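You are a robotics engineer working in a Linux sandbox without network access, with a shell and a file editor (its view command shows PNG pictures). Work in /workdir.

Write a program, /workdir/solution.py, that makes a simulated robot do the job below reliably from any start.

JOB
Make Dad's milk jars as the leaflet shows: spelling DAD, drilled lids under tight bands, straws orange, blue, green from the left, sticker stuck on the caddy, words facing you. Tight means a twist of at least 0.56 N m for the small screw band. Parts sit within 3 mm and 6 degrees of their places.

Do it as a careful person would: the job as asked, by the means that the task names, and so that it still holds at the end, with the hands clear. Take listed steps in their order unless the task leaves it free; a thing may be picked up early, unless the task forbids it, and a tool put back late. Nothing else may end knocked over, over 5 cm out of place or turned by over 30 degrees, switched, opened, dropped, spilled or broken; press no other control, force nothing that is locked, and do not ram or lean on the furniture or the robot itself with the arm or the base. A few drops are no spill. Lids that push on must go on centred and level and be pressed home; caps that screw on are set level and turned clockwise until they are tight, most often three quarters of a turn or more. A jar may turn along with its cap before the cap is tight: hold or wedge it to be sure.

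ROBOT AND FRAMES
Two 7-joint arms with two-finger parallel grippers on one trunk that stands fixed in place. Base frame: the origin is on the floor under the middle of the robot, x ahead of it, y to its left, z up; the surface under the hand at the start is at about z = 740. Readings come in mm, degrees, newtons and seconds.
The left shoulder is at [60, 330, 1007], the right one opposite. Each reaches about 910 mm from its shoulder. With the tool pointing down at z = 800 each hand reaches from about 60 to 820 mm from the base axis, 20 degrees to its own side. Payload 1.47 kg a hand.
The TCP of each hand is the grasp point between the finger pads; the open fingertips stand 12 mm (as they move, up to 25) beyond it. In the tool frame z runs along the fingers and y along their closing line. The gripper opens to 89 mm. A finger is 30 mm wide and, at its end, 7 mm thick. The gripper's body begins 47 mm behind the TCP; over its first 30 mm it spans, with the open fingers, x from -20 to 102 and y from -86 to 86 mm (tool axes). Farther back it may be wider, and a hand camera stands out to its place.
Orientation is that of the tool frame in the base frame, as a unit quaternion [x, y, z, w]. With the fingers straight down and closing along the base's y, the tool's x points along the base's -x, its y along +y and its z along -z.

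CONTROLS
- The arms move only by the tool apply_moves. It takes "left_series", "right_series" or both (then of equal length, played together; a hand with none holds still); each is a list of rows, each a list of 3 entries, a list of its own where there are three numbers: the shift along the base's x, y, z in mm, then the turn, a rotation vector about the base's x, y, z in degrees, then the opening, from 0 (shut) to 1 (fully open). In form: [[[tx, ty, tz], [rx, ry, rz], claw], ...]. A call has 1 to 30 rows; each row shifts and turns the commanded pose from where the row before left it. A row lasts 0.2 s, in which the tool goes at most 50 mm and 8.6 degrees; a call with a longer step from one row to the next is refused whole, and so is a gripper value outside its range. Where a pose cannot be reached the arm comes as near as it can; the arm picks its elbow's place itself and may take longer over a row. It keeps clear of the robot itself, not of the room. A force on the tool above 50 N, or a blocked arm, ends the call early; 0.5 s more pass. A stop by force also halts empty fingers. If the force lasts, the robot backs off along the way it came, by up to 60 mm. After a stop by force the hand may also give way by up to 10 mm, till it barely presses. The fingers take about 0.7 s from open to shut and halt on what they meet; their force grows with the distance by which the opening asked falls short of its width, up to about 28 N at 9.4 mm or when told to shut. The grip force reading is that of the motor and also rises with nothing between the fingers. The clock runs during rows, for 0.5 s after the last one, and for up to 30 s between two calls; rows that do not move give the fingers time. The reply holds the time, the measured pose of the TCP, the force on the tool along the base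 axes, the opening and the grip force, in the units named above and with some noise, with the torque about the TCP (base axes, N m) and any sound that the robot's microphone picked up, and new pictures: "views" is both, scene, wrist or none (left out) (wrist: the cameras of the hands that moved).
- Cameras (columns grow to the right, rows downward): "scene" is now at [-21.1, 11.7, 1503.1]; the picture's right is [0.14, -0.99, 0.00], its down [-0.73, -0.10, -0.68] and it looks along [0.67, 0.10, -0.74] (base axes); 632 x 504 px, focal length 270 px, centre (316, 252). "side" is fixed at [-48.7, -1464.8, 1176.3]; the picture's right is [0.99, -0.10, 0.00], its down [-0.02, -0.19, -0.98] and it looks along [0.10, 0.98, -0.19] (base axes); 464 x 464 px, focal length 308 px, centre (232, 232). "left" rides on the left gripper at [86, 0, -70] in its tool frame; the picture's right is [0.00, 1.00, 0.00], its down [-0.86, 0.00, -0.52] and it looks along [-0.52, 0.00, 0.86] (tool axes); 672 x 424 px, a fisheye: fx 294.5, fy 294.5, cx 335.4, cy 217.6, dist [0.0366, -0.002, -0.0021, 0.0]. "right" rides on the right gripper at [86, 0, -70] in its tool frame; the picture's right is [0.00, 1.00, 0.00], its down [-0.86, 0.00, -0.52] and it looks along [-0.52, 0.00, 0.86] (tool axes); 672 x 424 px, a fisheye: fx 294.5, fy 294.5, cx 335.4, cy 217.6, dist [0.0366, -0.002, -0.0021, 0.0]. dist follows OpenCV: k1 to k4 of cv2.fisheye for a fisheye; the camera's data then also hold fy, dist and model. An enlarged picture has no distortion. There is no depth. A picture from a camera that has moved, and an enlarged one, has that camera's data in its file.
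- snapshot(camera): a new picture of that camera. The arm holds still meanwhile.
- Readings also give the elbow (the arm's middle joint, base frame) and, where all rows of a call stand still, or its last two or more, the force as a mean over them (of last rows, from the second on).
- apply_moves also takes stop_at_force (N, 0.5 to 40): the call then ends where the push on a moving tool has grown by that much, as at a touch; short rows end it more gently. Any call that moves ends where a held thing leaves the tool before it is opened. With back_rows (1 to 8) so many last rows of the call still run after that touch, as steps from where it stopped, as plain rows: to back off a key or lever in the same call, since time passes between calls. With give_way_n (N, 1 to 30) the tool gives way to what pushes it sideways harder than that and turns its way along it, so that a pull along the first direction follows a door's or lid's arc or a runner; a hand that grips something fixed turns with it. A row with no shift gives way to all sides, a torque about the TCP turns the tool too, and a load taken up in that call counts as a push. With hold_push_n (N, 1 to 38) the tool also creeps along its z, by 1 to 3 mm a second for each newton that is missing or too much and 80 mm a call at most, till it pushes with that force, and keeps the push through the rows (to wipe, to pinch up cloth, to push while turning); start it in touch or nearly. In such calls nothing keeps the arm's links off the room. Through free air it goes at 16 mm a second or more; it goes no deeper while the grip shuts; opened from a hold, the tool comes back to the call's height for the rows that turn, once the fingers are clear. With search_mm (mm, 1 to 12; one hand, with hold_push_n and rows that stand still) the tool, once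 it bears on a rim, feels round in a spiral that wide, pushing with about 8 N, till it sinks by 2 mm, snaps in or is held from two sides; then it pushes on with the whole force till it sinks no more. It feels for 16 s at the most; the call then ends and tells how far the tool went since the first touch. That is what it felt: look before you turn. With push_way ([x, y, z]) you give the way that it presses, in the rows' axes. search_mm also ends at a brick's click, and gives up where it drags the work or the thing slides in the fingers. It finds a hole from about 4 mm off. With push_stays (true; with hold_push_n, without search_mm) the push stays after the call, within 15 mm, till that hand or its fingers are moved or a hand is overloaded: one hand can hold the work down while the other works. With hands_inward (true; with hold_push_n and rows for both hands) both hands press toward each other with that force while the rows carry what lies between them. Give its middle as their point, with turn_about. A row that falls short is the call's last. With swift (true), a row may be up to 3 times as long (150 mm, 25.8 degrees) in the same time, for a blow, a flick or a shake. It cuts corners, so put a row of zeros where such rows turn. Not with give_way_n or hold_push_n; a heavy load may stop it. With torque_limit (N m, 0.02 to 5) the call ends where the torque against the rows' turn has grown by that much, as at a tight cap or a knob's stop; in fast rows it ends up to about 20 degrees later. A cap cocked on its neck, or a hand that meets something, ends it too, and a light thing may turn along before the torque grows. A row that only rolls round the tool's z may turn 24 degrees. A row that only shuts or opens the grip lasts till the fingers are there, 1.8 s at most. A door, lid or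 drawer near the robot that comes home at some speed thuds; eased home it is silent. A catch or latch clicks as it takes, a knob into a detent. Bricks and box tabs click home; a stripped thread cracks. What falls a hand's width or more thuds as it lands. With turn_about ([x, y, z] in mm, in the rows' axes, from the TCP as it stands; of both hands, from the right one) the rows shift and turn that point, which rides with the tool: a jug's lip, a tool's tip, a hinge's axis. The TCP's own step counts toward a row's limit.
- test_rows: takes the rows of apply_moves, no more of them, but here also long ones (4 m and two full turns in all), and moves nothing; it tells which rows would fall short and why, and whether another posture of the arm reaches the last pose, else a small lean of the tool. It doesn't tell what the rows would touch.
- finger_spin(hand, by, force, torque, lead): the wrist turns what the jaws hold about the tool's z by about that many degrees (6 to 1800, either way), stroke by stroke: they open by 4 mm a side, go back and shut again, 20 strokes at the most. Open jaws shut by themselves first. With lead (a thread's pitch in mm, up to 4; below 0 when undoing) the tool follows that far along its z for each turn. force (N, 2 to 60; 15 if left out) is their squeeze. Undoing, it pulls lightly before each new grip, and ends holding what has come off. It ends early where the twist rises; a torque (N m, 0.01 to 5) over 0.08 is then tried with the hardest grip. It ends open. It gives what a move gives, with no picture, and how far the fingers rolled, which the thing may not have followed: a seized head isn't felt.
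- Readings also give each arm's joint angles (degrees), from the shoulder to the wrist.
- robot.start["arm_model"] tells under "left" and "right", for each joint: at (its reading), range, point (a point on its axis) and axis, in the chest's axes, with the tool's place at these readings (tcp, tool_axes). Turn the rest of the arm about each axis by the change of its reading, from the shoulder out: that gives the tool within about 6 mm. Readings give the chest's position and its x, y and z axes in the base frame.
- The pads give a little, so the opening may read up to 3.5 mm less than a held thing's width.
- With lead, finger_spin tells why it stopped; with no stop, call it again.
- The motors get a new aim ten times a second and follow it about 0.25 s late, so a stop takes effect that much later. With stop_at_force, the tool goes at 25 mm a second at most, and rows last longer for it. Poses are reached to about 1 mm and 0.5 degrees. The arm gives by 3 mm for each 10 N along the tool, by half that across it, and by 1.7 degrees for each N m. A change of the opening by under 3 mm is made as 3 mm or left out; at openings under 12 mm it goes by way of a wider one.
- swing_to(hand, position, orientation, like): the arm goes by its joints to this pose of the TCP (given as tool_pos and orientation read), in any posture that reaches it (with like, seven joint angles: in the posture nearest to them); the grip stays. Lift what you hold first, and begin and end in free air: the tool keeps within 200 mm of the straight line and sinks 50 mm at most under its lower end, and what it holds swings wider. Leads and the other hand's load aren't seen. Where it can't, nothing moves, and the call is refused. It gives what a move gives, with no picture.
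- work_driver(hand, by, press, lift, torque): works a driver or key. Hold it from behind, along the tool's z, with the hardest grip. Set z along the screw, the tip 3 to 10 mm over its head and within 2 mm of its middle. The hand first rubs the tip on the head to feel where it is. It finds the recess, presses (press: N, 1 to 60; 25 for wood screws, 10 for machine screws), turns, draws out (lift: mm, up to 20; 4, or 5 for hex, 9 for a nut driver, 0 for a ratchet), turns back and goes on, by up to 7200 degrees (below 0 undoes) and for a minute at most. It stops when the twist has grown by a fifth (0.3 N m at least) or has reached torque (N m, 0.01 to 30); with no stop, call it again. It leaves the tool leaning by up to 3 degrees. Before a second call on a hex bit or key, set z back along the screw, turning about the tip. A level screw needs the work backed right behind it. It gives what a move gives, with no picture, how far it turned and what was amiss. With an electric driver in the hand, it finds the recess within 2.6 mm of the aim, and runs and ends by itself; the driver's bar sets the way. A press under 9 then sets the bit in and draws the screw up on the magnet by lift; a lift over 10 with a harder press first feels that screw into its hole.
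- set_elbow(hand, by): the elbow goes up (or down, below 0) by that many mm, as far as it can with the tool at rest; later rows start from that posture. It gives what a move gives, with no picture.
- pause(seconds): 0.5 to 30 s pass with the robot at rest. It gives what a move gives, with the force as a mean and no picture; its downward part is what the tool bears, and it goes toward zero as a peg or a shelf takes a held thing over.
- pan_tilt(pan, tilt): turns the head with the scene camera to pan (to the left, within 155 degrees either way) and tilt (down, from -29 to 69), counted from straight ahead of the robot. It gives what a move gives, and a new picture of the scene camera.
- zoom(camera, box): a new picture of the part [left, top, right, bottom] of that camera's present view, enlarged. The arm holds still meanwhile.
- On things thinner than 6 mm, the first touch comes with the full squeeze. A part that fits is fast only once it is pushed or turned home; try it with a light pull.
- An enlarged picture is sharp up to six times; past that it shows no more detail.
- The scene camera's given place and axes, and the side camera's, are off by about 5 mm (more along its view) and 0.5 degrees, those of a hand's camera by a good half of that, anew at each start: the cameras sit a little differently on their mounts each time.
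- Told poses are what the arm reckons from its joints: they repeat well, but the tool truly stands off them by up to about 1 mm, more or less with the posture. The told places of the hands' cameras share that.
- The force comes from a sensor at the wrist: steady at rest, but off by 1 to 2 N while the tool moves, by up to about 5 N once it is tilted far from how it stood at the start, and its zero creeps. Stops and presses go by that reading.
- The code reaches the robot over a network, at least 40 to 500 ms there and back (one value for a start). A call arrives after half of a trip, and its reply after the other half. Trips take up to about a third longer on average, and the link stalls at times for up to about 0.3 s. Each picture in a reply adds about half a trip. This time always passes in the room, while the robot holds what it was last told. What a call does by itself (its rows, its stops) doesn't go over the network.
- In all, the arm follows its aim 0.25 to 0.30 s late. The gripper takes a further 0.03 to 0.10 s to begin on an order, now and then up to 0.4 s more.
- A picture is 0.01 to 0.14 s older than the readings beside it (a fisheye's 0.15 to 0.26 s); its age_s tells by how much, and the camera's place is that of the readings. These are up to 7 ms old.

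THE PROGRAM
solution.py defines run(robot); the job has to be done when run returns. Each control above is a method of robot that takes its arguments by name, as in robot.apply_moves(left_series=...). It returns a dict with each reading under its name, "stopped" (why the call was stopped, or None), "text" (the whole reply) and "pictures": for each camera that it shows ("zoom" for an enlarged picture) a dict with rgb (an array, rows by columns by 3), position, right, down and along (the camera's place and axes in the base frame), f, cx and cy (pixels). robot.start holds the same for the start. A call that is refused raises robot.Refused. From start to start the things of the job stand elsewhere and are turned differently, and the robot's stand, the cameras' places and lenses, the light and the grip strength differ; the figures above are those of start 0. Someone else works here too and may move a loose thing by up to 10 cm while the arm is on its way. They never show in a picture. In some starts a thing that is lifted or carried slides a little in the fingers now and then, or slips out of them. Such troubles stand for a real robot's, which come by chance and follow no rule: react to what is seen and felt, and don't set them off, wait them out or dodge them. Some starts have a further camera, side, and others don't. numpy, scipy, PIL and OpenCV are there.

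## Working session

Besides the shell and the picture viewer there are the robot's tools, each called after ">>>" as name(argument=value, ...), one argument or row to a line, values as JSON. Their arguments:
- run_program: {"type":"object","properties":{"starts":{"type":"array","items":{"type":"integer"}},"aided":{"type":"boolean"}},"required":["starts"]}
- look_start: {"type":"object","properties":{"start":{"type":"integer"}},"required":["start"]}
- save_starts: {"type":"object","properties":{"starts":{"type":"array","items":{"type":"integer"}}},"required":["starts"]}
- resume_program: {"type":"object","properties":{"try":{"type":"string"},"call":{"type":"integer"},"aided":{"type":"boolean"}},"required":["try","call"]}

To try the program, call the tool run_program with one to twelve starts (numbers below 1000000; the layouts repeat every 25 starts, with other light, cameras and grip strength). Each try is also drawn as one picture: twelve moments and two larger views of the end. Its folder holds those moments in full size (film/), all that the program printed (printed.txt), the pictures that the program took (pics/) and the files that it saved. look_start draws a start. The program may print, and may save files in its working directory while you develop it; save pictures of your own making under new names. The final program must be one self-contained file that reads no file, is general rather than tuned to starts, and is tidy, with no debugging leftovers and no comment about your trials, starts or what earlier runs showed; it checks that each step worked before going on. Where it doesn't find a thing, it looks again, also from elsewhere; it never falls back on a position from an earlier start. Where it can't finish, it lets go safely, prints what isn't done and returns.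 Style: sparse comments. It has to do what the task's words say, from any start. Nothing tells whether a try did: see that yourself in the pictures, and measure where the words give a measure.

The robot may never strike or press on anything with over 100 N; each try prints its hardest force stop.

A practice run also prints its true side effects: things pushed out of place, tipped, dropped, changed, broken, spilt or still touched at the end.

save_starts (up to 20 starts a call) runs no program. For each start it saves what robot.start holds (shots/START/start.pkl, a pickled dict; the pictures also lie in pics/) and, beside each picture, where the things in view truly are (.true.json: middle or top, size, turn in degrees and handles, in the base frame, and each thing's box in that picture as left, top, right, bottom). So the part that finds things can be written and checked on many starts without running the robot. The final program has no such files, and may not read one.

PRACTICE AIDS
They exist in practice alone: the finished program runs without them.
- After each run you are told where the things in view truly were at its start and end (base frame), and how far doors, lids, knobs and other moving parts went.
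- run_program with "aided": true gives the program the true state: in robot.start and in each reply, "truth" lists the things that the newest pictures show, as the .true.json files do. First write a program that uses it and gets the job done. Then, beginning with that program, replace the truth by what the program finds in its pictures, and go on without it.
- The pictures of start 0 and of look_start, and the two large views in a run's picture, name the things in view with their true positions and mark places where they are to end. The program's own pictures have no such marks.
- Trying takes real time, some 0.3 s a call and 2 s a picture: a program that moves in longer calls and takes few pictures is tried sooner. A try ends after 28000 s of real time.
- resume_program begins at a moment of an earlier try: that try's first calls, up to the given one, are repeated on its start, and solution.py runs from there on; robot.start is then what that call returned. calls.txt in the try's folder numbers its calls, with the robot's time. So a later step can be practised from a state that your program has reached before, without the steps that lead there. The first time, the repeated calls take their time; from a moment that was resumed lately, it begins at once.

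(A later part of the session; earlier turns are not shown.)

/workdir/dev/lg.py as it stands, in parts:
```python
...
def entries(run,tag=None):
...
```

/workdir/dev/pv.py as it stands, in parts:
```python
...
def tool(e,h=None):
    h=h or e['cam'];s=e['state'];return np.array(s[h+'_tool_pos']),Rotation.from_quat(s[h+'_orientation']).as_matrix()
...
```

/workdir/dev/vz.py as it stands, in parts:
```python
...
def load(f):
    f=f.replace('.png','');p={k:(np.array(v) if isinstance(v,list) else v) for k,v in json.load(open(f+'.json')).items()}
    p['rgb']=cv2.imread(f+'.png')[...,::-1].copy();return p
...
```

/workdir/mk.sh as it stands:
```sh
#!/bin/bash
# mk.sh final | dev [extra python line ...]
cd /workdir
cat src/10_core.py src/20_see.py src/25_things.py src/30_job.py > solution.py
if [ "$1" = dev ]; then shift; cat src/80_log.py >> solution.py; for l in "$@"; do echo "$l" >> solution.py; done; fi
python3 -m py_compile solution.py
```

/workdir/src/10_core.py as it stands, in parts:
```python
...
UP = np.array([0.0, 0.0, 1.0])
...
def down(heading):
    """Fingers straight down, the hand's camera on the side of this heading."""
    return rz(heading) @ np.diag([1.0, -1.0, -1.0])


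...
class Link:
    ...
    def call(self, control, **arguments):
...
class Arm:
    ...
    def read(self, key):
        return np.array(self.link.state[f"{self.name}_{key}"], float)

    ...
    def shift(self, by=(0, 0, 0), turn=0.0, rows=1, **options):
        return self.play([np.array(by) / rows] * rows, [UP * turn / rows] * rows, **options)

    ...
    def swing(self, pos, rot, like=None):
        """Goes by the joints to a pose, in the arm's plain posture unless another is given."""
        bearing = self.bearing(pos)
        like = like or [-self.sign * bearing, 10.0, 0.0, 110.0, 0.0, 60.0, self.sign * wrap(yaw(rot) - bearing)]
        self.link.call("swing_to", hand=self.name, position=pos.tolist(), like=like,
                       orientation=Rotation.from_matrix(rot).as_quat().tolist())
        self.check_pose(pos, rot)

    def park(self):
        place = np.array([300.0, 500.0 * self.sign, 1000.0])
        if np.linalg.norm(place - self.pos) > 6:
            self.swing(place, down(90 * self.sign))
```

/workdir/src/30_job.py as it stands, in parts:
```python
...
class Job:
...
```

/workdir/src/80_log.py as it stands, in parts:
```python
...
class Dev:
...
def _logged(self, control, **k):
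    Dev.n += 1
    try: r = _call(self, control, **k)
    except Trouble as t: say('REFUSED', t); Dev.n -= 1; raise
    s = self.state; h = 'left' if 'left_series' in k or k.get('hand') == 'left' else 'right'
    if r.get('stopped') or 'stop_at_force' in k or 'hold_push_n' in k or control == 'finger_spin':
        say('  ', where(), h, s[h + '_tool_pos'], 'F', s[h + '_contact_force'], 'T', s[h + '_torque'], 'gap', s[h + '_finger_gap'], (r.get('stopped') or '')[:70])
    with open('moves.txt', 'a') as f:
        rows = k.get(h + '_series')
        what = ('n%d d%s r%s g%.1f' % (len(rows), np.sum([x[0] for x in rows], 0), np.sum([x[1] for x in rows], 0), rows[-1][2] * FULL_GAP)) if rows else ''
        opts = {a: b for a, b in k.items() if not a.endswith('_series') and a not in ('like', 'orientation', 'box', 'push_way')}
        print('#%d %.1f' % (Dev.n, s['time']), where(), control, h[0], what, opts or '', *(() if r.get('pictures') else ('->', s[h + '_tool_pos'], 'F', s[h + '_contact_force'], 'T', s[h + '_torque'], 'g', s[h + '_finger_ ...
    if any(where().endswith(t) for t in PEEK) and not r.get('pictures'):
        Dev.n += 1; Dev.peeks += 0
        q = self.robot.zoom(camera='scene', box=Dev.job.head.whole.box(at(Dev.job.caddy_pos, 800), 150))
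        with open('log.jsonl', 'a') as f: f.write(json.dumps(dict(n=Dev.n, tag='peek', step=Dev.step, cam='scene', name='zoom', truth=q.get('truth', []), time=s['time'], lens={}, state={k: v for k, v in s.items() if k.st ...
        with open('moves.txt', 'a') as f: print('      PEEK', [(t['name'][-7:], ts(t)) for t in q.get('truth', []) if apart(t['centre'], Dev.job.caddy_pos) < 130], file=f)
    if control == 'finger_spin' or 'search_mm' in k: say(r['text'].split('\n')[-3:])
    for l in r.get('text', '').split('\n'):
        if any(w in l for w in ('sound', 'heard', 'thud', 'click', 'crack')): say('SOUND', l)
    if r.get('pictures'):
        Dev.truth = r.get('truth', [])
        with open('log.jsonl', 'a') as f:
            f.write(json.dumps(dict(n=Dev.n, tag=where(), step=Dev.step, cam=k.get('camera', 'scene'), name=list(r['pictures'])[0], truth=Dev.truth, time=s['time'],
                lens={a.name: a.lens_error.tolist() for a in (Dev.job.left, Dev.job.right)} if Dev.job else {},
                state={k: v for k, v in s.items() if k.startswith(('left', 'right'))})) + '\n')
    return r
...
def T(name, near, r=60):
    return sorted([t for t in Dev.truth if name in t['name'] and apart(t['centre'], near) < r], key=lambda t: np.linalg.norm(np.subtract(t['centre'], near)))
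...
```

```bash
cd /workdir && cat > dev/u1.py <<'EOF'
exec(open('/workdir/dev/pv.py').read())
import re
for run in ('037_start10',):
    E=entries(run)
    moves={int(l.split()[0][1:]):l for l in open('runs/%s/moves.txt'%run) if l.startswith('#')}
    for e in E:
        if e['cam']=='scene': continue
        p=json.load(open(e['path']+'.json'))
        pos,R=tool(e)
        d=R.T@(np.array(p['position'])-pos)
        print(e['n'],e['tag'][-30:],e['cam'],e['name'],d,R@(d-[86,0,-70]),'| prev:',moves.get(e['n']-1,'')[:140].split('->')[0].split(' ',3)[-1][:80])
EOF
python3 dev/u1.py | head -150; cat runs/037_start10/pics/$(ls runs/037_start10/pics | grep zoom.json | head -1)
```

```text
1 __init__ left left [ 85.74  -0.54 -70.03] [-0.26  0.54  0.03] | prev: 
2 __init__ right right [ 85.6    0.35 -69.22] [-0.35  0.4  -0.78] | prev: snapshot r  {'camera': 'left'}

130 place_jar.examine_jar left zoom [ 87.21  -0.15 -69.76] [-1.15  0.41 -0.23] | prev: apply_moves l n3 d[ 26.5    6.77 -75.3 ] r[0.05 0.22 9.96] g88.8  
133 place_jar.look_down.see left zoom [ 85.94   0.52 -70.16] [-0.51  0.07  0.16] | prev: apply_moves l n16 d[ 2.38 20.56  0.11] r[  0.04   0.04 -68.26] g88.8  
135 place_jar.see left zoom [ 85.65   1.14 -70.06] [-1.13  0.37  0.06] | prev: apply_moves l n3 d[ -3.09 -78.8   -9.6 ] r[ 0.16 -0.   -0.11] g72.0  
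138 place_jar.__init__ left zoom [ 85.84   0.53 -70.16] [-0.53  0.17  0.16] | prev: apply_moves l n1 d[0. 0. 0.] r[0. 0. 0.] g0.0  
142 place_jar.carry.look left zoom [ 85.84   0.31 -70.14] [-0.31  0.17  0.14] | prev: apply_moves l n13 d[-163.08   -0.11   -0.3 ] r[ 0.08  0.08 -0.11] g0.0 {'stop_at
144 place_jar.carry.look left zoom [ 86.01   0.69 -70.04] [-0.69 -0.    0.04] | prev: apply_moves l n8 d[-46.55 -86.21  -0.6 ] r[0.08 0.08 1.08] g0.0 {'stop_at_force'
146 place_jar.carry.look left zoom [ 86.1    0.39 -70.24] [-0.38 -0.1   0.24] | prev: apply_moves l n2 d[-0.35  0.39 18.2 ] r[0.08 0.08 0.03] g0.0 {'stop_at_force': 2
148 place_jar.carry.look left zoom [ 86.01   0.79 -70.17] [-0.79 -0.01  0.17] | prev: apply_moves l n15 d[  -0.4  -190.01    0.2 ] r[ 0.08 -0.4   0.03] g0.0 {'stop_at
149 place_jar.see left zoom [ 85.91   0.79 -70.07] [-0.79  0.09  0.07] | prev: zoom r  {'camera': 'left'}

151 place_jar.carry.look left zoom [ 85.81   0.77 -70.59] [-0.77  0.19  0.59] | prev: apply_moves l n5 d[58.73  1.11 -0.4 ] r[-0.    0.16  0.12] g0.0 {'stop_at_force'
163 place_jar.examine_jar left zoom [ 87.17   0.17 -69.65] [-1.08  0.49 -0.35] | prev: apply_moves l n3 d[ 25.36   3.92 -75.1 ] r[0.   0.   9.92] g88.8  
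166 place_jar.look_down.see left zoom [ 85.85   0.67 -70.1 ] [-0.67  0.17  0.1 ] | prev: apply_moves l n18 d[ 3.1  23.98 -0.03] r[ -0.     0.05 -80.64] g88.8  
169 place_jar.see left zoom [ 85.95   0.81 -70.1 ] [-0.81  0.07  0.1 ] | prev: apply_moves l n1 d[0.45 0.34 0.14] r[-0.06  0.06 -0.07] g72.0  
172 place_jar.__init__ left zoom [ 86.14   0.51 -70.2 ] [-0.51 -0.13  0.2 ] | prev: apply_moves l n1 d[0. 0. 0.] r[0. 0. 0.] g0.0  
175 place_jar.carry.look left zoom [ 85.74   0.72 -70.18] [-0.71  0.27  0.18] | prev: apply_moves l n12 d[-150.49   -0.      0.3 ] r[ 0.08 -0.08 -0.1 ] g0.0 {'stop_at
177 place_jar.carry.look left zoom [ 86.11   0.53 -70.78] [-0.53 -0.1   0.78] | prev: apply_moves l n14 d[ -46.54 -177.89    0.1 ] r[ 0.08 -0.08  1.18] g0.0 {'stop_at
179 place_jar.carry.look left zoom [ 85.9    0.27 -70.18] [-0.27  0.1   0.18] | prev: apply_moves l n2 d[-0.14  0.61 19.  ] r[ 0.08 -0.08  0.37] g0.0 {'stop_at_force'
181 place_jar.carry.look left zoom [ 85.9    0.78 -69.84] [-0.78  0.1  -0.16] | prev: apply_moves l n20 d[  -1.05 -264.09   -0.4 ] r[ 0.08 -0.08  0.2 ] g0.0 {'stop_at
183 place_jar.carry.look left zoom [ 85.6    0.88 -70.04] [-0.88  0.4   0.04] | prev: apply_moves l n5 d[ -0.45 -64.39  -1.  ] r[-0.16  0.   -0.2 ] g0.0 {'stop_at_for
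184 place_jar.see left zoom [ 85.6    0.98 -70.04] [-0.98  0.4   0.04] | prev: zoom r  {'camera': 'left'}

186 place_jar.carry.look left zoom [ 86.12   1.05 -69.92] [-1.05 -0.1  -0.08] | prev: apply_moves l n5 d[59.34 -0.1  -0.1 ] r[-0.16  0.   -0.32] g0.0 {'stop_at_force'
195 place_jar.examine_jar left zoom [ 87.21   0.52 -70.01] [-1.15  0.63  0.01] | prev: apply_moves l n3 d[ 25.12   0.87 -75.4 ] r[-0.01 -0.11 10.08] g88.8  
197 place_jar.examine_jar left zoom [ 86.33  -0.76 -70.27] [-0.72  0.41  0.27] | prev: apply_moves l n18 d[-25.3   -8.99   0.7 ] r[  0.07  -0.08 -91.4 ] g88.8  
199 place_jar.examine_jar left zoom [ 85.44  -0.21 -69.85] [-0.53  0.28 -0.15] | prev: apply_moves l n17 d[ 13.58 -17.2   -0.3 ] r[  0.01   0.1  -89.75] g88.8  
201 place_jar.look_down.see left zoom [ 86.23  -0.45 -70.08] [-0.4   0.32  0.08] | prev: apply_moves l n17 d[-30.6 -75.6  -0.1] r[ 0.05 -0.23 85.14] g88.8  
203 place_jar.see left zoom [ 86.64  -0.54 -70.01] [-0.41  0.73  0.01] | prev: apply_moves l n3 d[ 16.09  76.7  -10.1 ] r[ 0.02  0.16 -0.09] g72.0  
206 place_jar.__init__ left zoom [ 86.48  -0.44 -70.11] [-0.34  0.55  0.11] | prev: apply_moves l n1 d[0. 0. 0.] r[0. 0. 0.] g0.0  
223 .visit_caddy.measure_caddy.see left zoom [ 86.9   -0.25 -70.15] [-0.24  0.9   0.16] | prev: apply_moves l n2 d[  0.16  29.94 -44.9 ] r[ 0.16 -0.   -0.18] g88.8  
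231 place_jar.examine_jar left zoom [ 87.34   0.11 -69.62] [-1.32  0.26 -0.38] | prev: apply_moves l n3 d[ 24.91   2.06 -74.8 ] r[ 0.1  -0.24  9.98] g88.8  
233 place_jar.examine_jar left zoom [ 86.41  -0.4  -70.63] [-0.35  0.45  0.63] | prev: apply_moves l n17 d[ 7.4  18.53 -0.6 ] r[  0.23   0.21 -89.16] g88.8  
235 place_jar.examine_jar left zoom [ 85.98  -0.06 -70.15] [-0.01  0.06  0.15] | prev: apply_moves l n17 d[ 15.96 -16.43   0.6 ] r[ -0.01  -0.1  -89.83] g88.8  
237 place_jar.look_down.see left zoom [ 86.39  -0.48 -70.16] [-0.4   0.48  0.15] | prev: apply_moves l n16 d[-30.71 -76.43  -0.1 ] r[-0.05  0.23 84.33] g88.8  
240 place_jar.see left zoom [ 86.51  -0.81 -70.22] [-0.69  0.66  0.22] | prev: apply_moves l n1 d[ 0.13 -0.51  0.14] r[ 0.04 -0.17 -0.06] g72.0  
243 place_jar.__init__ left zoom [ 86.43  -0.69 -70.12] [-0.59  0.56  0.12] | prev: apply_moves l n1 d[0. 0. 0.] r[0. 0. 0.] g0.0  
246 place_jar.carry.look left zoom [ 86.27  -0.7  -70.02] [-0.63  0.41  0.03] | prev: apply_moves l n8 d[-100.44   -0.27    0.4 ] r[-0.   -0.   -0.09] g0.0 {'stop_at_
249 place_jar.carry.look left zoom [ 85.9    0.94 -69.86] [-0.94  0.1  -0.14] | prev: apply_moves l n2 d[-0.51 -3.03 -0.  ] r[-0.    0.   -1.89] g0.0 {'stop_at_force'
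251 place_jar.carry.look left zoom [ 85.71   0.5  -70.18] [-0.49  0.3   0.18] | prev: apply_moves l n2 d[-0.7  -0.05 17.9 ] r[ 0.18 -0.16 -0.44] g0.0 {'stop_at_force'
253 place_jar.carry.look left zoom [ 85.71   0.67 -70.17] [-0.67  0.29  0.17] | prev: apply_moves l n9 d[   0.33 -115.15   -0.4 ] r[ 0.1  -0.08  0.12] g0.0 {'stop_at_
254 place_jar.see left zoom [ 85.51   0.67 -70.17] [-0.67  0.49  0.17] | prev: zoom r  {'camera': 'left'}

256 place_jar.carry.look left zoom [ 85.91   0.7  -69.75] [-0.7   0.09 -0.25] | prev: apply_moves l n5 d[57.74  0.38  0.3 ] r[-0.23 -0.08  0.11] g0.0 {'stop_at_force'
271 place_lid.fetch.examine.see right zoom [ 86.7   -0.35 -68.9 ] [-0.35  0.7  -1.1 ] | prev: apply_moves r n3 d[ 49.49 -36.21 -44.9 ] r[ 0.  0. -0.] g88.8  
273 id.fetch.examine.look_down.see right zoom [ 86.1   -0.49 -69.12] [-0.49  0.1  -0.88] | prev: apply_moves r n2 d[ -8.91 -31.53 -50.1 ] r[-0.   -0.16 -0.16] g88.8  
278 place_lid.fetch.take.__init__ right zoom [ 87.1   -0.28 -69.1 ] [-0.28  1.1  -0.9 ] | prev: apply_moves r n1 d[0. 0. 0.] r[0. 0. 0.] g0.0  
284 place_lid.look_down.see right zoom [ 86.9   -0.16 -69.3 ] [-0.16  0.9  -0.7 ] | prev: apply_moves r n7 d[  1.17 195.85   0.1 ] r[-0.08 -0.24 -0.08] g0.0  
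285 place_lid.look right zoom [ 86.6   -0.06 -69.3 ] [-0.06  0.6  -0.7 ] | prev: zoom r  {'camera': 'right'}

291 place_lid.look_down.see right zoom [ 86.8   -0.01 -69.75] [-0.01  0.8  -0.24] | prev: apply_moves r n3 d[  0.24 -76.87   7.3 ] r[ 0.08  0.24 -0.16] g62.0  
293 place_lid.fetch.examine.see right zoom [ 86.99  -0.26 -68.63] [-0.26  1.   -1.36] | prev: apply_moves r n12 d[ 217.52 -262.93  -12.1 ] r[-0.16  0.    0.4 ] g88.8  
295 id.fetch.examine.look_down.see right zoom [ 86.71  -0.05 -69.49] [-0.05  0.71 -0.51] | prev: apply_moves r n3 d[-11.91 -32.55 -50.4 ] r[-0.24  0.24 -0.16] g88.8  
301 place_lid.fetch.take.__init__ right zoom [ 86.8   -0.48 -69.56] [-0.48  0.8  -0.44] | prev: apply_moves r n1 d[0. 0. 0.] r[0. 0. 0.] g0.0  
307 place_lid.look_down.see right zoom [ 86.71  -0.07 -69.27] [-0.08  0.7  -0.73] | prev: apply_moves r n5 d[  1.58 121.25  -0.5 ] r[-0.16 -0.16  0.4 ] g0.0  
308 place_lid.look right zoom [ 86.41   0.12 -69.17] [ 0.12  0.4  -0.83] | prev: zoom r  {'camera': 'right'}

318 place_lid.look_down.see right zoom [ 87.09   0.1  -69.41] [ 0.1   1.1  -0.59] | prev: apply_moves r n3 d[  0.2  -78.02   6.9 ] r[-0.16  0.16 -0.  ] g62.0  
320 place_lid.fetch.examine.see right zoom [ 87.41  -0.25 -68.75] [-0.26  1.4  -1.26] | prev: apply_moves r n12 d[ 216.74 -279.2   -11.8 ] r[-0.32  0.16 -0.  ] g88.8  
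322 id.fetch.examine.look_down.see right zoom [ 86.91   0.14 -69.27] [ 0.14  0.9  -0.73] | prev: apply_moves r n3 d[-11.06 -30.9  -50.3 ] r[ 0.16 -0.   -0.16] g88.8  
330 place_lid.fetch.take.__init__ right zoom [ 86.9   -0.55 -69.38] [-0.54  0.9  -0.62] | prev: apply_moves r n1 d[0. 0. 0.] r[0. 0. 0.] g0.0  
336 place_lid.look_down.see right zoom [ 86.72  -0.66 -68.92] [-0.66  0.71 -1.09] | prev: apply_moves r n2 d[ 0.79 47.35 -0.2 ] r[-0.08 -0.41 -0.32] g0.0  
337 place_lid.look right zoom [ 86.82  -1.26 -69.22] [-1.26  0.81 -0.79] | prev: zoom r  {'camera': 'right'}

347 place_lid.look_down.see right zoom [ 87.1  -0.2 -69. ] [-0.19  1.1  -1.  ] | prev: apply_moves r n3 d[  0.8 -77.3   7.1] r[-0.49  0.16 -0.08] g62.0  
352 .visit_caddy.measure_caddy.see left zoom [ 86.7   -1.01 -70.27] [-1.01  0.71  0.26] | prev: apply_moves l n2 d[  0.28  30.05 -45.1 ] r[-0.24 -0.08 -0.05] g88.8  
363 place_band.fetch.examine.see right zoom [ 86.5   -0.41 -68.38] [-0.4   0.5  -1.62] | prev: apply_moves r n3 d[ 40.76 -37.72 -45.2 ] r[-0.08 -0.08 -0.  ] g88.8  
365 nd.fetch.examine.look_down.see right zoom [ 87.    -0.49 -68.7 ] [-0.5  1.  -1.3] | prev: apply_moves r n2 d[ -0.65 -30.95 -50.4 ] r[-0.08  0.24 -0.  ] g88.8  
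369 place_band.fetch.take.__init__ right zoom [ 86.8   -0.5  -69.12] [-0.5   0.8  -0.88] | prev: apply_moves r n1 d[0. 0. 0.] r[0. 0. 0.] g0.0  
375 place_band.look_down.see right zoom [ 86.49  -0.01 -69.23] [-0.    0.5  -0.76] | prev: apply_moves r n7 d[  0.74 195.86  -0.7 ] r[ 0.08 -0.08 -0.  ] g0.0  
376 place_band.look right zoom [ 85.69   0.69 -69.23] [ 0.7  -0.3  -0.76] | prev: zoom r  {'camera': 'right'}

384 place_band.look right zoom [ 86.71  -0.35 -69.45] [-0.36  0.7  -0.56] | prev: apply_moves r n1 d[0. 0. 6.] r[0. 0. 0.] g0.0  
392 place_band.look right zoom [ 86.7   -0.51 -68.95] [-0.51  0.7  -1.06] | prev: apply_moves r n1 d[0. 0. 6.] r[0. 0. 0.] g0.0  
400 place_band.look right zoom [ 87.2   -0.34 -69.12] [-0.35  1.2  -0.88] | prev: apply_moves r n1 d[0. 0. 6.] r[0. 0. 0.] g0.0  
408 place_band.look right zoom [ 86.9   -0.68 -69.12] [-0.68  0.9  -0.88] | prev: apply_moves r n1 d[0. 0. 6.] r[0. 0. 0.] g0.0  
433 place_band.fetch.examine.see right zoom [ 86.9   -0.35 -69.61] [-0.36  0.9  -0.39] | prev: apply_moves r n16 d[ 302.72 -337.36  -14.6 ] r[ 0.54 -0.38 64.35] g88.8  
435 nd.fetch.examine.look_down.see right zoom [ 86.71  -0.41 -69.79] [-0.41  0.71 -0.21] | prev: apply_moves r n3 d[ -9.6  -33.44 -49.4 ] r[-0.32  0.   -0.16] g88.8  
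440 place_band.fetch.take.__init__ right zoom [ 87.    -0.3  -69.15] [-0.3   1.   -0.86] | prev: apply_moves r n1 d[0. 0. 0.] r[0. 0. 0.] g0.0  
446 place_band.look_down.see right zoom [ 87.09  -0.3  -69.19] [-0.3   1.1  -0.81] | prev: apply_moves r n5 d[ -0.16 121.66   0.  ] r[ 0.24 -0.08 -0.16] g0.0  
447 place_band.look right zoom [ 87.09  -0.2  -69.19] [-0.2   1.1  -0.81] | prev: zoom r  {'camera': 'right'}

455 place_band.look right zoom [ 86.8   -0.28 -69.18] [-0.28  0.8  -0.82] | prev: apply_moves r n1 d[0. 0. 6.] r[0. 0. 0.] g0.0  
463 place_band.look right zoom [ 86.81  -0.51 -70.16] [-0.51  0.81  0.15] | prev: apply_moves r n1 d[0. 0. 6.] r[0. 0. 0.] g0.0  
471 place_band.look right zoom [ 86.8   -0.43 -69.3 ] [-0.41  0.8  -0.7 ] | prev: apply_moves r n1 d[0. 0. 6.] r[0. 0. 0.] g0.0  
487 place_band.fetch.examine.see right zoom [ 86.7   -0.05 -69.2 ] [-0.05  0.7  -0.8 ] | prev: apply_moves r n5 d[ 16.82 -19.68  -0.83] r[ 0.    0.02 10.1 ] g88.8  
489 nd.fetch.examine.look_down.see right zoom [ 86.6   -0.31 -68.3 ] [-0.3  0.6 -1.7] | prev: apply_moves r n3 d[-10.52 -31.97 -50.5 ] r[-0.   -0.32 -0.16] g88.8  
497 place_band.fetch.take.__init__ right zoom [ 86.7   -0.45 -69.4 ] [-0.46  0.7  -0.6 ] | prev: apply_moves r n1 d[0. 0. 0.] r[0. 0. 0.] g0.0  
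503 place_band.look_down.see right zoom [ 86.8   -0.85 -69.05] [-0.85  0.8  -0.96] | prev: apply_moves r n2 d[ 0.94 48.16 -1.2 ] r[-0.41 -0.41 -0.  ] g0.0  
504 place_band.look right zoom [ 86.5   -0.85 -68.95] [-0.85  0.5  -1.06] | prev: zoom r  {'camera': 'right'}

512 place_band.look right zoom [ 86.9   -0.05 -69.42] [-0.05  0.9  -0.58] | prev: apply_moves r n1 d[0. 0. 6.] r[0. 0. 0.] g0.0  
520 place_band.look right zoom [ 86.9   -0.15 -69.35] [-0.15  0.9  -0.66] | prev: apply_moves r n1 d[0. 0. 6.] r[0. 0. 0.] g0.0  
528 place_band.look right zoom [ 86.7    0.07 -69.43] [ 0.07  0.7  -0.56] | prev: apply_moves r n1 d[0. 0. 6.] r[0. 0. 0.] g0.0  
554 place_straw.take_straw left zoom [ 87.2    0.2  -69.27] [-0.54  0.83 -1.02] | prev: apply_moves l n4 d[ 78.61 -16.49 -50.25] r[-10.78 -10.41  -0.01] g88.8  
556 place_straw.take_straw left zoom [ 86.58  -0.53 -69.53] [-0.69 -0.07 -0.61] | prev: apply_moves l n2 d[45.01 36.59 -0.45] r[ 0.19 -0.4   0.22] g88.8  
569 place_straw.sight_straw left zoom [ 86.65  -0.36 -69.79] [-0.45  0.5  -0.38] | prev: apply_moves l n1 d[ 0.14 -0.23  0.27] r[-0.15 -0.22 -0.25] g0.0  
576 place_straw.sight_straw left zoom [ 86.33  -0.24 -70.19] [-0.3   0.32  0.1 ] | prev: apply_moves l n1 d[ 0.32 -0.   -0.26] r[ 0.19 -0.12 -0.04] g0.0  
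580 place_straw.sight_straw left zoom [ 86.61  -0.78 -70.33] [-0.88  0.52  0.18] | prev: apply_moves l n1 d[ 0.16 -0.01  0.14] r[ 0.23 -0.13 -0.  ] g0.0  
587 place_straw.sight_straw left zoom [ 86.43  -0.29 -69.96] [-0.36  0.35 -0.14] | prev: apply_moves l n1 d[-0.16  0.12  0.27] r[-0.05  0.11 -0.02] g0.0  
594 place_straw.sight_straw left zoom [ 86.62  -0.54 -70.29] [-0.64  0.58  0.14] | prev: apply_moves l n1 d[0.08 0.07 0.28] r[-0.02 -0.18 -0.  ] g0.0  
597 place_straw.sight_straw left zoom [ 86.28  -0.38 -70.37] [-0.44  0.3   0.29] | prev: apply_moves l n1 d[-0.1   0.18 -0.01] r[-0.07 -0.31  0.  ] g0.0  
600 place_straw.sight_straw left zoom [ 86.28  -0.38 -70.37] [-0.44  0.3   0.29] | prev: apply_moves l n1 d[0.08 0.03 0.  ] r[-0.03  0.24 -0.  ] g0.0  
604 place_straw.sight_straw left zoom [ 86.54  -0.44 -70.23] [-0.54  0.5   0.09] | prev: apply_moves l n1 d[-0.04 -0.65 -0.07] r[ 0.29 -0.33  0.01] g0.0  
622 .visit_caddy.measure_caddy.see left zoom [ 86.6   -0.6  -69.75] [-0.6   0.6  -0.26] | prev: apply_moves l n2 d[  0.25  30.09 -45.3 ] r[ 0.08 -0.08  0.06] g88.8  
631 .take_straw.<genexpr>.overview left left [ 85.58  -0.34 -69.96] [-0.42  0.34 -0.04] | prev: swing_to l  {'hand': 'left', 'position': [470.0, 330.0, 1050.0]} 
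633 .take_straw.<genexpr>.overview left left [ 85.78  -0.51 -69.96] [-0.22  0.51 -0.04] | prev: swing_to l  {'hand': 'left', 'position': [470.0, 0.0, 1050.0]} 
{"position": [511.7, -8.1, 969.8], "right": [-0.0032, -1.0, -0.0011], "down": [-0.8571, 0.0022, 0.515], "along": [-0.515, 0.0027, -0.8571], "f": 1110.1, "cx": 338.1, "cy": 321.5, "age_s": 0.187}
```

```bash
cd /workdir && grep -E '^#(37[0-9]|38[0-9]|39[0-9]|40[0-9]|41[0-9]) ' runs/037_start10/moves.txt | cut -c1-260
```

```text
#370 588.6 place_band.fetch apply_moves r n3 d[ 0.  0. 20.] r[0. 0. 0.] g0.0  -> [745.7, -134.7, 791.3] F [0.3, 0.1, -0.5] T [-0.02, 0.04, 0.0] g 51.2 j [ 15  66   2  44  -2  71 -73] 
#371 589.8 place_band.fetch apply_moves r n2 d[ 0.   0.  30.7] r[0. 0. 0.] g0.0  -> [744.9, -134.6, 822.5] F [0.2, -0.1, -1.0] T [0.0, 0.04, 0.0] g 51.2 j [ 15  64   2  42  -2  74 -73] 
#372 593.5 place_band.fetch apply_moves r n15 d[-290.67  -72.63    0.  ] r[ 0.08 -0.08 -0.  ] g0.0  -> [454.9, -207.1, 821.9] F [0.5, 0.2, -0.8] T [-0.04, 0.07, 0.0] g 51.2 j [ 12   4   5 140  -1  37 -72] 
#373 594.9 place_band.fetch apply_moves r n3 d[ 0.   0.  75.1] r[0. 0. 0.] g0.0  -> [454.6, -207.1, 897.7] F [0.3, 0.4, -0.4] T [-0.06, 0.05, 0.0] g 51.2 j [ 12  -5   6 135   1  50 -73] 
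#374 597.0 place_band.look_down apply_moves r n7 d[  0.74 195.86  -0.7 ] r[ 0.08 -0.08 -0.  ] g0.0  -> [454.4, -10.5, 897.2] F [0.5, 0.3, -0.9] T [-0.04, 0.08, 0.0] g 51.2 j [ 24  12  16 115  -4  53 -48] 
#375 597.0 place_band.look_down.see zoom r  {'camera': 'right'}
#376 597.0 place_band.look zoom r  {'camera': 'right'}
#377 599.8 place_band.bring apply_moves r n7 d[ -2.25  79.56 -18.  ] r[-0.32  0.32 -0.  ] g0.0  -> [452.9, 68.2, 878.9] F [0.3, 0.1, -0.3] T [-0.01, 0.03, 0.0] g 51.2 j [ 32  23  15 102  -7  56 -40] 
#378 600.7 place_band.bring apply_moves r n1 d[-0.52  0.6   0.21] r[ 0.17 -0.06  0.06] g0.0  -> [452.9, 68.1, 879.0] F [0.3, 0.0, -0.5] T [-0.01, 0.04, 0.0] g 51.2 j [ 32  23  15 102  -7  56 -40] 
#379 601.5 place_band.bring apply_moves r n1 d[-0.52  0.67  0.14] r[ 0.17 -0.17  0.06] g0.0  -> [452.3, 69.7, 879.7] F [0.5, -0.2, -0.4] T [0.03, 0.08, 0.0] g 51.2 j [ 32  23  15 103  -7  55 -40] 
#380 602.4 place_band.bring apply_moves r n1 d[-0.1  -0.45 -0.35] r[-0.06  0.17 -0.11] g0.0  -> [452.4, 69.5, 879.3] F [0.3, 0.1, -0.4] T [-0.02, 0.03, 0.0] g 51.2 j [ 32  23  15 103  -7  56 -40] 
#381 603.4 place_band.bring apply_moves r n1 d[-0.17 -0.31 -0.07] r[ 0.06  0.06 -0.06] g0.0  -> [452.4, 68.5, 879.5] F [0.1, 0.3, -0.6] T [-0.05, 0.01, 0.0] g 51.2 j [ 32  23  15 103  -7  55 -40] 
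#382 605.5 place_band.lower apply_moves r n13 d[  0.    0.  -17.3] r[0. 0. 0.] g0.0 {'stop_at_force': 3} -> [451.5, 68.8, 873.5] F [0.1, -0.1, -0.3] T [0.01, 0.01, 0.0] g 51.2 j [ 32  23  15 103  -7  55 -40] stopped in row 7 (right hand): the force on the tool
#383 606.4 place_band apply_moves r n1 d[0. 0. 6.] r[0. 0. 0.] g0.0  -> [452.4, 68.9, 879.8] F [0.4, 0.1, -0.6] T [-0.01, 0.04, 0.0] g 51.2 j [ 32  23  15 103  -7  56 -40] 
#384 606.4 place_band.look zoom r  {'camera': 'right'}
#385 607.5 place_band.bring apply_moves r n1 d[-0.37  0.85 -0.6 ] r[ 0.08  0.08 -0.16] g0.0  -> [452.2, 69.8, 878.4] F [0.4, -0.1, -0.6] T [0.02, 0.05, 0.0] g 51.2 j [ 32  23  15 103  -7  55 -40] 
#386 608.5 place_band.bring apply_moves r n1 d[-0.12 -0.04  0.56] r[ 0.06  0.06 -0.06] g0.0  -> [451.6, 69.6, 879.8] F [0.2, 0.0, -0.7] T [0.0, 0.03, 0.0] g 51.2 j [ 32  23  15 102  -7  56 -40] 
#387 609.4 place_band.bring apply_moves r n1 d[ 0.3   0.1  -0.42] r[ 0.06 -0.28  0.28] g0.0  -> [451.3, 69.5, 878.7] F [0.5, 0.1, -0.6] T [-0.01, 0.07, 0.0] g 51.2 j [ 32  23  16 103  -7  55 -40] 
#388 610.3 place_band.bring apply_moves r n1 d[0.51 0.17 0.35] r[-0.28  0.06 -0.11] g0.0  -> [452.5, 69.8, 878.6] F [0.3, 0.4, -0.4] T [-0.06, 0.04, 0.01] g 51.2 j [ 32  23  15 103  -7  55 -40] 
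#389 611.1 place_band.bring apply_moves r n1 d[-0.33 -0.04  0.42] r[ 0.06  0.06 -0.11] g0.0  -> [452.2, 69.9, 879.9] F [0.3, 0.4, -0.6] T [-0.05, 0.04, 0.0] g 51.2 j [ 32  23  15 103  -7  56 -39] 
#390 613.4 place_band.lower apply_moves r n14 d[  0.    0.  -17.7] r[0. 0. 0.] g0.0 {'stop_at_force': 3} -> [451.6, 70.0, 873.4] F [0.0, 0.0, -0.3] T [0.0, -0.01, 0.01] g 51.2 j [ 32  23  15 103  -8  55 -39] stopped in row 8 (right hand): the force on the tool
#391 614.3 place_band apply_moves r n1 d[0. 0. 6.] r[0. 0. 0.] g0.0  -> [452.2, 70.1, 879.3] F [0.4, 0.0, -1.1] T [-0.01, 0.05, 0.01] g 51.2 j [ 32  23  15 103  -7  56 -39] 
#392 614.3 place_band.look zoom r  {'camera': 'right'}
#393 615.4 place_band.bring apply_moves r n1 d[-0.7  -2.59 -0.1 ] r[0.08 0.08 0.4 ] g0.0  -> [450.9, 66.9, 879.2] F [0.3, 0.1, -0.6] T [-0.02, 0.04, 0.0] g 51.2 j [ 32  22  15 104  -7  55 -40] 
#394 616.2 place_band.bring apply_moves r n1 d[ 0.42  0.42 -0.  ] r[-0.    0.11 -0.11] g0.0  -> [452.0, 67.3, 879.1] F [0.2, -0.1, -0.8] T [0.02, 0.03, 0.0] g 51.2 j [ 32  23  16 103  -7  56 -40] 
#395 617.1 place_band.bring apply_moves r n1 d[-0.35  0.14  0.07] r[ 0.06 -0.28 -0.11] g0.0  -> [451.6, 68.3, 879.3] F [0.4, 0.4, -0.6] T [-0.05, 0.05, 0.0] g 51.2 j [ 32  22  16 104  -7  55 -40] 
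#396 618.0 place_band.bring apply_moves r n1 d[-0.07 -0.56 -0.07] r[-0.23  0.11 -0.11] g0.0  -> [451.4, 67.0, 879.6] F [0.5, 0.4, -0.6] T [-0.06, 0.07, 0.0] g 51.2 j [ 32  22  15 103  -7  55 -39] 
#397 618.8 place_band.bring apply_moves r n1 d[ 0.07  0.35 -0.28] r[0.   0.11 0.28] g0.0  -> [451.4, 67.2, 879.3] F [0.3, -0.1, -0.5] T [0.01, 0.05, -0.01] g 51.2 j [ 32  23  16 103  -7  56 -40] 
#398 620.9 place_band.lower apply_moves r n13 d[  0.    0.  -17.1] r[0. 0. 0.] g0.0 {'stop_at_force': 3} -> [451.5, 67.4, 873.8] F [0.0, -0.1, -0.4] T [0.0, 0.0, 0.0] g 51.2 j [ 32  23  16 103  -7  55 -40] stopped in row 7 (right hand): the force on the tool c
#399 621.9 place_band apply_moves r n1 d[0. 0. 6.] r[0. 0. 0.] g0.0  -> [451.3, 67.7, 880.0] F [0.3, 0.1, -1.0] T [-0.02, 0.04, 0.01] g 51.2 j [ 32  23  16 103  -7  56 -40] 
#400 621.9 place_band.look zoom r  {'camera': 'right'}
#401 623.0 place_band.bring apply_moves r n1 d[ 1.2  -0.56 -0.8 ] r[-0.   -0.32 -0.16] g0.0  -> [452.0, 66.6, 878.9] F [0.3, 0.2, -0.6] T [-0.04, 0.05, 0.0] g 51.2 j [ 32  22  15 103  -7  55 -40] 
#402 623.9 place_band.bring apply_moves r n1 d[0.35 0.38 0.21] r[ 0.11  0.11 -0.06] g0.0  -> [452.9, 66.9, 879.2] F [0.4, 0.0, -0.8] T [-0.01, 0.06, 0.0] g 51.2 j [ 32  23  15 103  -7  55 -40] 
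#403 624.8 place_band.bring apply_moves r n1 d[-0.28  0.17 -0.  ] r[-0.    0.11 -0.06] g0.0  -> [452.6, 67.8, 879.2] F [0.4, 0.1, -0.4] T [-0.02, 0.05, 0.0] g 51.2 j [ 32  23  16 103  -7  55 -40] 
#404 625.6 place_band.bring apply_moves r n1 d[-0.07 -0.46 -0.  ] r[-0.    0.11 -0.11] g0.0  -> [452.7, 66.9, 879.3] F [0.5, 0.1, -0.7] T [-0.01, 0.07, 0.0] g 51.2 j [ 32  23  16 103  -7  56 -40] 
#405 626.5 place_band.bring apply_moves r n1 d[-0.14  0.17 -0.07] r[ 0.   -0.23  0.28] g0.0  -> [451.8, 66.8, 878.3] F [0.3, -0.1, -0.7] T [0.0, 0.04, 0.0] g 51.2 j [ 32  22  16 103  -7  55 -40] 
#406 628.5 place_band.lower apply_moves r n13 d[  0.    0.  -16.1] r[0. 0. 0.] g0.0 {'stop_at_force': 3} -> [452.2, 66.9, 873.5] F [0.3, 0.2, -0.5] T [-0.04, 0.03, 0.01] g 51.2 j [ 32  23  15 104  -8  54 -40] stopped in row 7 (right hand): the force on the too
#407 629.4 place_band apply_moves r n1 d[0. 0. 6.] r[0. 0. 0.] g0.0  -> [452.1, 67.0, 879.8] F [-0.3, -0.2, -0.8] T [0.02, -0.04, 0.0] g 51.2 j [ 32  22  16 103  -7  55 -40] 
#408 629.4 place_band.look zoom r  {'camera': 'right'}
#409 630.5 place_band.bring apply_moves r n1 d[ 0.59  1.2  -0.6 ] r[-0.    0.16 -0.08] g0.0  -> [453.0, 68.2, 878.9] F [0.1, 0.2, -0.5] T [-0.03, 0.01, 0.0] g 51.2 j [ 32  23  16 102  -7  56 -40] 
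#410 631.4 place_band.bring apply_moves r n1 d[-0.22 -0.    0.21] r[-0.   -0.23 -0.11] g0.0  -> [452.7, 68.2, 879.4] F [0.2, 0.0, -0.9] T [-0.01, 0.03, 0.01] g 51.2 j [ 32  23  15 103  -8  55 -39] 
#411 632.2 place_band.bring apply_moves r n1 d[-0.01 -0.   -0.14] r[0.   0.23 0.28] g0.0  -> [452.5, 68.1, 879.1] F [0.5, 0.1, -0.9] T [-0.02, 0.07, 0.0] g 51.2 j [ 32  23  16 103  -7  56 -40] 
#412 635.1 place_band.lower apply_moves r n13 d[  0.    0.  -16.9] r[0. 0. 0.] g0.0 {'stop_at_force': 3} -> [452.7, 67.9, 865.7] F [0.0, -0.4, -0.9] T [-0.02, -0.09, -0.01] g 51.2 j [ 32  24  15 104  -8  54 -40] stopped in row 11 (right hand): the force on the
#413 672.9 tighten finger_spin r  {'hand': 'right', 'by': 720, 'force': 20, 'torque': 0.8, 'lead': 4} -> [453.3, 66.4, 861.5] F [-0.2, 0.2, -0.6] T [-0.04, -0.03, 0.0] g 64.0 j [ 34  24  13 104  -6  54  10] the twist at the wrist rose to the torque asked for
#414 674.6 tighten apply_moves r n1 d[0. 0. 0.] r[0. 0. 0.] g0.0  -> [453.2, 66.2, 861.6] F [0.6, 0.2, -0.6] T [-0.06, 0.0, 0.0] g 51.2 j [ 34  24  13 104  -6  53  10] 
#415 675.4 tighten apply_moves r n1 d[0. 0. 0.] r[ 0.   0.  -1.5] g0.0  -> [452.7, 66.0, 861.5] F [0.1, -0.6, -0.4] T [-0.06, 0.11, 0.01] g 51.2 j [ 34  24  13 104  -6  54  11] 
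#416 676.3 tighten apply_moves r n1 d[0. 0. 0.] r[ 0.   0.  -1.5] g0.0  -> [452.8, 66.1, 861.5] F [0.2, 0.0, -0.6] T [-0.02, 0.03, 0.01] g 51.2 j [ 34  24  13 104  -6  54  12] 
#417 677.2 tighten apply_moves r n1 d[0. 0. 0.] r[ 0.   0.  -1.5] g0.0  -> [453.2, 66.6, 861.8] F [-0.7, 0.3, -0.7] T [0.03, 0.07, 0.02] g 51.2 j [ 34  24  12 104  -6  54  13] 
#418 678.0 tighten apply_moves r n1 d[0. 0. 0.] r[ 0.   0.  -1.5] g0.0  -> [453.0, 66.4, 861.8] F [0.2, -0.6, -0.5] T [0.0, -0.03, 0.62] g 51.2 j [ 34  24  12 104  -6  54  14] 
#419 678.9 tighten apply_moves r n1 d[0. 0. 0.] r[ 0.   0.  -1.5] g0.0  -> [453.0, 66.5, 861.7] F [1.1, 0.1, -0.6] T [-0.1, 0.03, 0.62] g 51.2 j [ 34  24  12 104  -6  53  15] 
```

```bash
cd /workdir && cat > dev/x2.py <<'EOF'
def run(robot):
    Dev.job = job = Job(robot)
    for arm, p in ((job.right, np.array([452., 68, 879])), (job.left, np.array([452., -70, 1000]))):
        job.left.park(); job.right.park()
        arm.swing(p + (0, 0, 60), down(90)); c = p + (0, 0, 60)
        def rep(tag):
            print(tag, '%.1f' % job.link.state['time'], arm.pos - c, Rotation.from_matrix(arm.rot @ down(90).T).as_rotvec(degrees=True), arm.read('joint angles'))
        rep('swing')
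        for _ in range(3): job.link.call('pause', seconds=0.5); rep('pause')
        for d in ([0, 0, -50], [0, -70, 0], [0, 70, 0], [1, 0, 0], [1, 0, 0], [0, 1, 0], [0, 0, -10], [0, 0, 10]):
            c = c + d; arm.shift(d, rows=max(1, int(np.linalg.norm(d) / 10))); rep(str(d))
            for _ in range(6): job.link.call('pause', seconds=0.5); rep('   pause')
        for _ in range(8): job.link.call('pause', seconds=2); rep('   pause2')
        for _ in range(8): arm.shift(rows=1); rep('   still')
        for _ in range(20): c = c + (0, 0, -1); arm.shift(-UP); rep('   creep')
EOF
./mk.sh dev "$(cat dev/x2.py)"
```

```text
(no output)
```

>>> run_program(
  starts=[10],
  aided=true,
)

```text
start 10: the program ran to its end; ended at 247 s after 198 calls; force stops 0; side effects: none; picture: runs/038_start10/film.png
truly, at the start (base frame, mm): oak jar caddy middle [579.0, 67.0, 757.0], turned 25.0 degrees; small mason jar middle [592.0, 362.0, 793.0], turned -91.0 degrees; small drilled lid middle [660.0, -135.0, 759.0], turned -90.0 degrees; striped straw middle [756.0, 338.0, 825.0], turned -91.0 degrees; small mason jar middle [604.0, 268.0, 793.0], turned -91.0 degrees; small drilled lid middle [660.0, -227.0, 759.0], turned -90.0 degrees; striped straw middle [759.0, 458.0, 825.0], turned -91.0 degrees; small mason jar middle [584.0, 454.0, 793.0], turned 79.0 degrees; small drilled lid middle [660.0, -319.0, 759.0], turned -90.0 degrees; striped straw middle [758.0, 398.0, 825.0], turned -91.0 degrees; speech bubble sticker middle [570.0, -210.0, 786.0], turned -90.0 degrees; small screw band middle [747.0, -135.0, 753.0], turned -90.0 degrees; small screw band middle [747.0, -319.0, 753.0], turned -90.0 degrees; small screw band middle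 [747.0, -227.0, 753.0], turned -90.0 degrees; lid tray middle [655.0, -230.0, 763.0], turned -90.0 degrees; jar tray middle [652.0, 360.0, 760.0], turned -91.0 degrees
truly, at the end (base frame, mm): oak jar caddy middle [579.0, 67.0, 757.0], turned 25.0 degrees; small mason jar middle [592.0, 362.0, 793.0], turned -91.0 degrees; small drilled lid middle [660.0, -135.0, 759.0], turned -90.0 degrees; striped straw middle [756.0, 338.0, 825.0], turned -91.0 degrees; small mason jar middle [604.0, 268.0, 793.0], turned -91.0 degrees; small drilled lid middle [660.0, -227.0, 759.0], turned -90.0 degrees; striped straw middle [759.0, 458.0, 825.0], turned -91.0 degrees; small mason jar middle [584.0, 454.0, 793.0], turned 79.0 degrees; small drilled lid middle [660.0, -319.0, 759.0], turned -90.0 degrees; striped straw middle [758.0, 398.0, 825.0], turned -91.0 degrees; speech bubble sticker middle [570.0, -210.0, 786.0], turned -90.0 degrees; small screw band middle [747.0, -135.0, 753.0], turned -90.0 degrees; small screw band middle [747.0, -319.0, 753.0], turned -90.0 degrees; small screw band middle [747.0, -227.0, 753.0], turned -90.0 degrees; lid tray middle [655.0, -230.0, 763.0], turned -90.0 degrees
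135.6]
   still 225.2 [-0.1 -0.2  0.2] [ 0.    0.   -0.16] [ 44.   16.6   1.6  88.7  -0.5  74.7 135.6]
   still 226.1 [-0.1 -0.2  0.2] [ 0.    0.   -0.16] [ 44.   16.6   1.6  88.7  -0.5  74.7 135.6]
   still 226.9 [-0.1 -0.2  0.2] [ 0.    0.   -0.16] [ 44.   16.6   1.6  88.7  -0.5  74.7 135.6]
   still 227.8 [-0.1 -0.2  0.2] [ 0.    0.   -0.16] [ 44.   16.6   1.6  88.7  -0.5  74.7 135.6]
   still 228.7 [-0.1 -0.2  0.2] [ 0.    0.   -0.16] [ 44.   16.6   1.6  88.7  -0.5  74.7 135.6]
   still 229.5 [-0.1 -0.2  0.2] [ 0.    0.   -0.16] [ 44.   16.6   1.6  88.7  -0.5  74.7 135.6]
   creep 230.4 [ 0.  -0.2  0.1] [ 0.    0.   -0.16] [ 44.   16.6   1.6  88.9  -0.5  74.5 135.6]
   creep 231.3 [-0.5 -0.2  0.1] [ 0.    0.   -0.16] [ 44.   16.6   1.6  89.1  -0.5  74.3 135.6]
   creep 232.1 [-0.3 -0.3  0. ] [ 0.    0.   -0.16] [ 44.   16.6   1.6  89.2  -0.5  74.2 135.6]
   creep 233.0 [-0.3 -0.2 -0.2] [ 0.    0.   -0.16] [ 44.   16.6   1.6  89.4  -0.5  74.  135.6]
   creep 233.8 [-0.3 -0.2 -0.2] [ 0.    0.   -0.16] [ 44.   16.6   1.6  89.5  -0.5  73.8 135.6]
   creep 234.7 [-0.3 -0.2  0.8] [ 0.    0.   -0.16] [ 44.   16.6   1.6  89.6  -0.5  73.8 135.6]
   creep 235.6 [-0.4 -0.2 -0.2] [ 0.    0.   -0.16] [ 44.   16.7   1.6  89.8  -0.5  73.5 135.6]
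   creep 236.4 [ 0.7 -0.1 -0.3] [ 0.    0.   -0.16] [ 44.   16.8   1.6  89.8  -0.5  73.4 135.5]
   creep 237.5 [ 0.7 -0.1 -0.2] [ 0.    0.   -0.16] [ 44.   16.8   1.6  89.9  -0.5  73.3 135.5]
   creep 238.3 [ 0.7 -0.1  0.7] [ 0.    0.   -0.16] [ 44.   16.8   1.6  89.9  -0.5  73.3 135.5]
   creep 239.2 [ 0.5 -0.3  0.6] [ 0.    0.   -0.16] [ 44.   16.9   1.6  90.1  -0.5  73.1 135.5]
   creep 240.1 [ 0.5 -0.3  0.5] [ 0.    0.   -0.16] [ 44.   16.9   1.6  90.2  -0.5  72.9 135.5]
   creep 240.9 [ 0.5 -0.2  0.7] [ 0.    0.   -0.16] [ 44.   16.9   1.6  90.4  -0.5  72.8 135.5]
   creep 241.8 [0.6 0.1 0.7] [ 0.    0.   -0.16] [ 44.   16.9   1.6  90.6  -0.5  72.6 135.5]
   creep 242.6 [ 0.3 -0.2  0.4] [ 0.    0.   -0.16] [ 44.   16.9   1.6  90.7  -0.5  72.4 135.5]
   creep 243.5 [ 0.5 -0.1  0.2] [ 0.    0.   -0.16] [ 44.   16.9   1.6  90.9  -0.5  72.2 135.5]
   creep 244.4 [ 0.4 -0.3  0.3] [ 0.    0.   -0.16] [ 44.   16.9   1.6  91.   -0.5  72.1 135.5]
   creep 245.2 [ 0.4 -0.2  0.4] [ 0.    0.   -0.16] [ 44.   17.    1.6  91.2  -0.5  71.9 135.6]
   creep 246.1 [ 0.4 -0.1 -0.1] [ 0.    0.   -0.16] [ 44.   17.    1.6  91.3  -0.5  71.7 135.6]
   creep 247.0 [ 0.3 -0.2 -0.1] [ 0.    0.   -0.16] [ 44.   17.    1.6  91.5  -0.5  71.6 135.6]
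```

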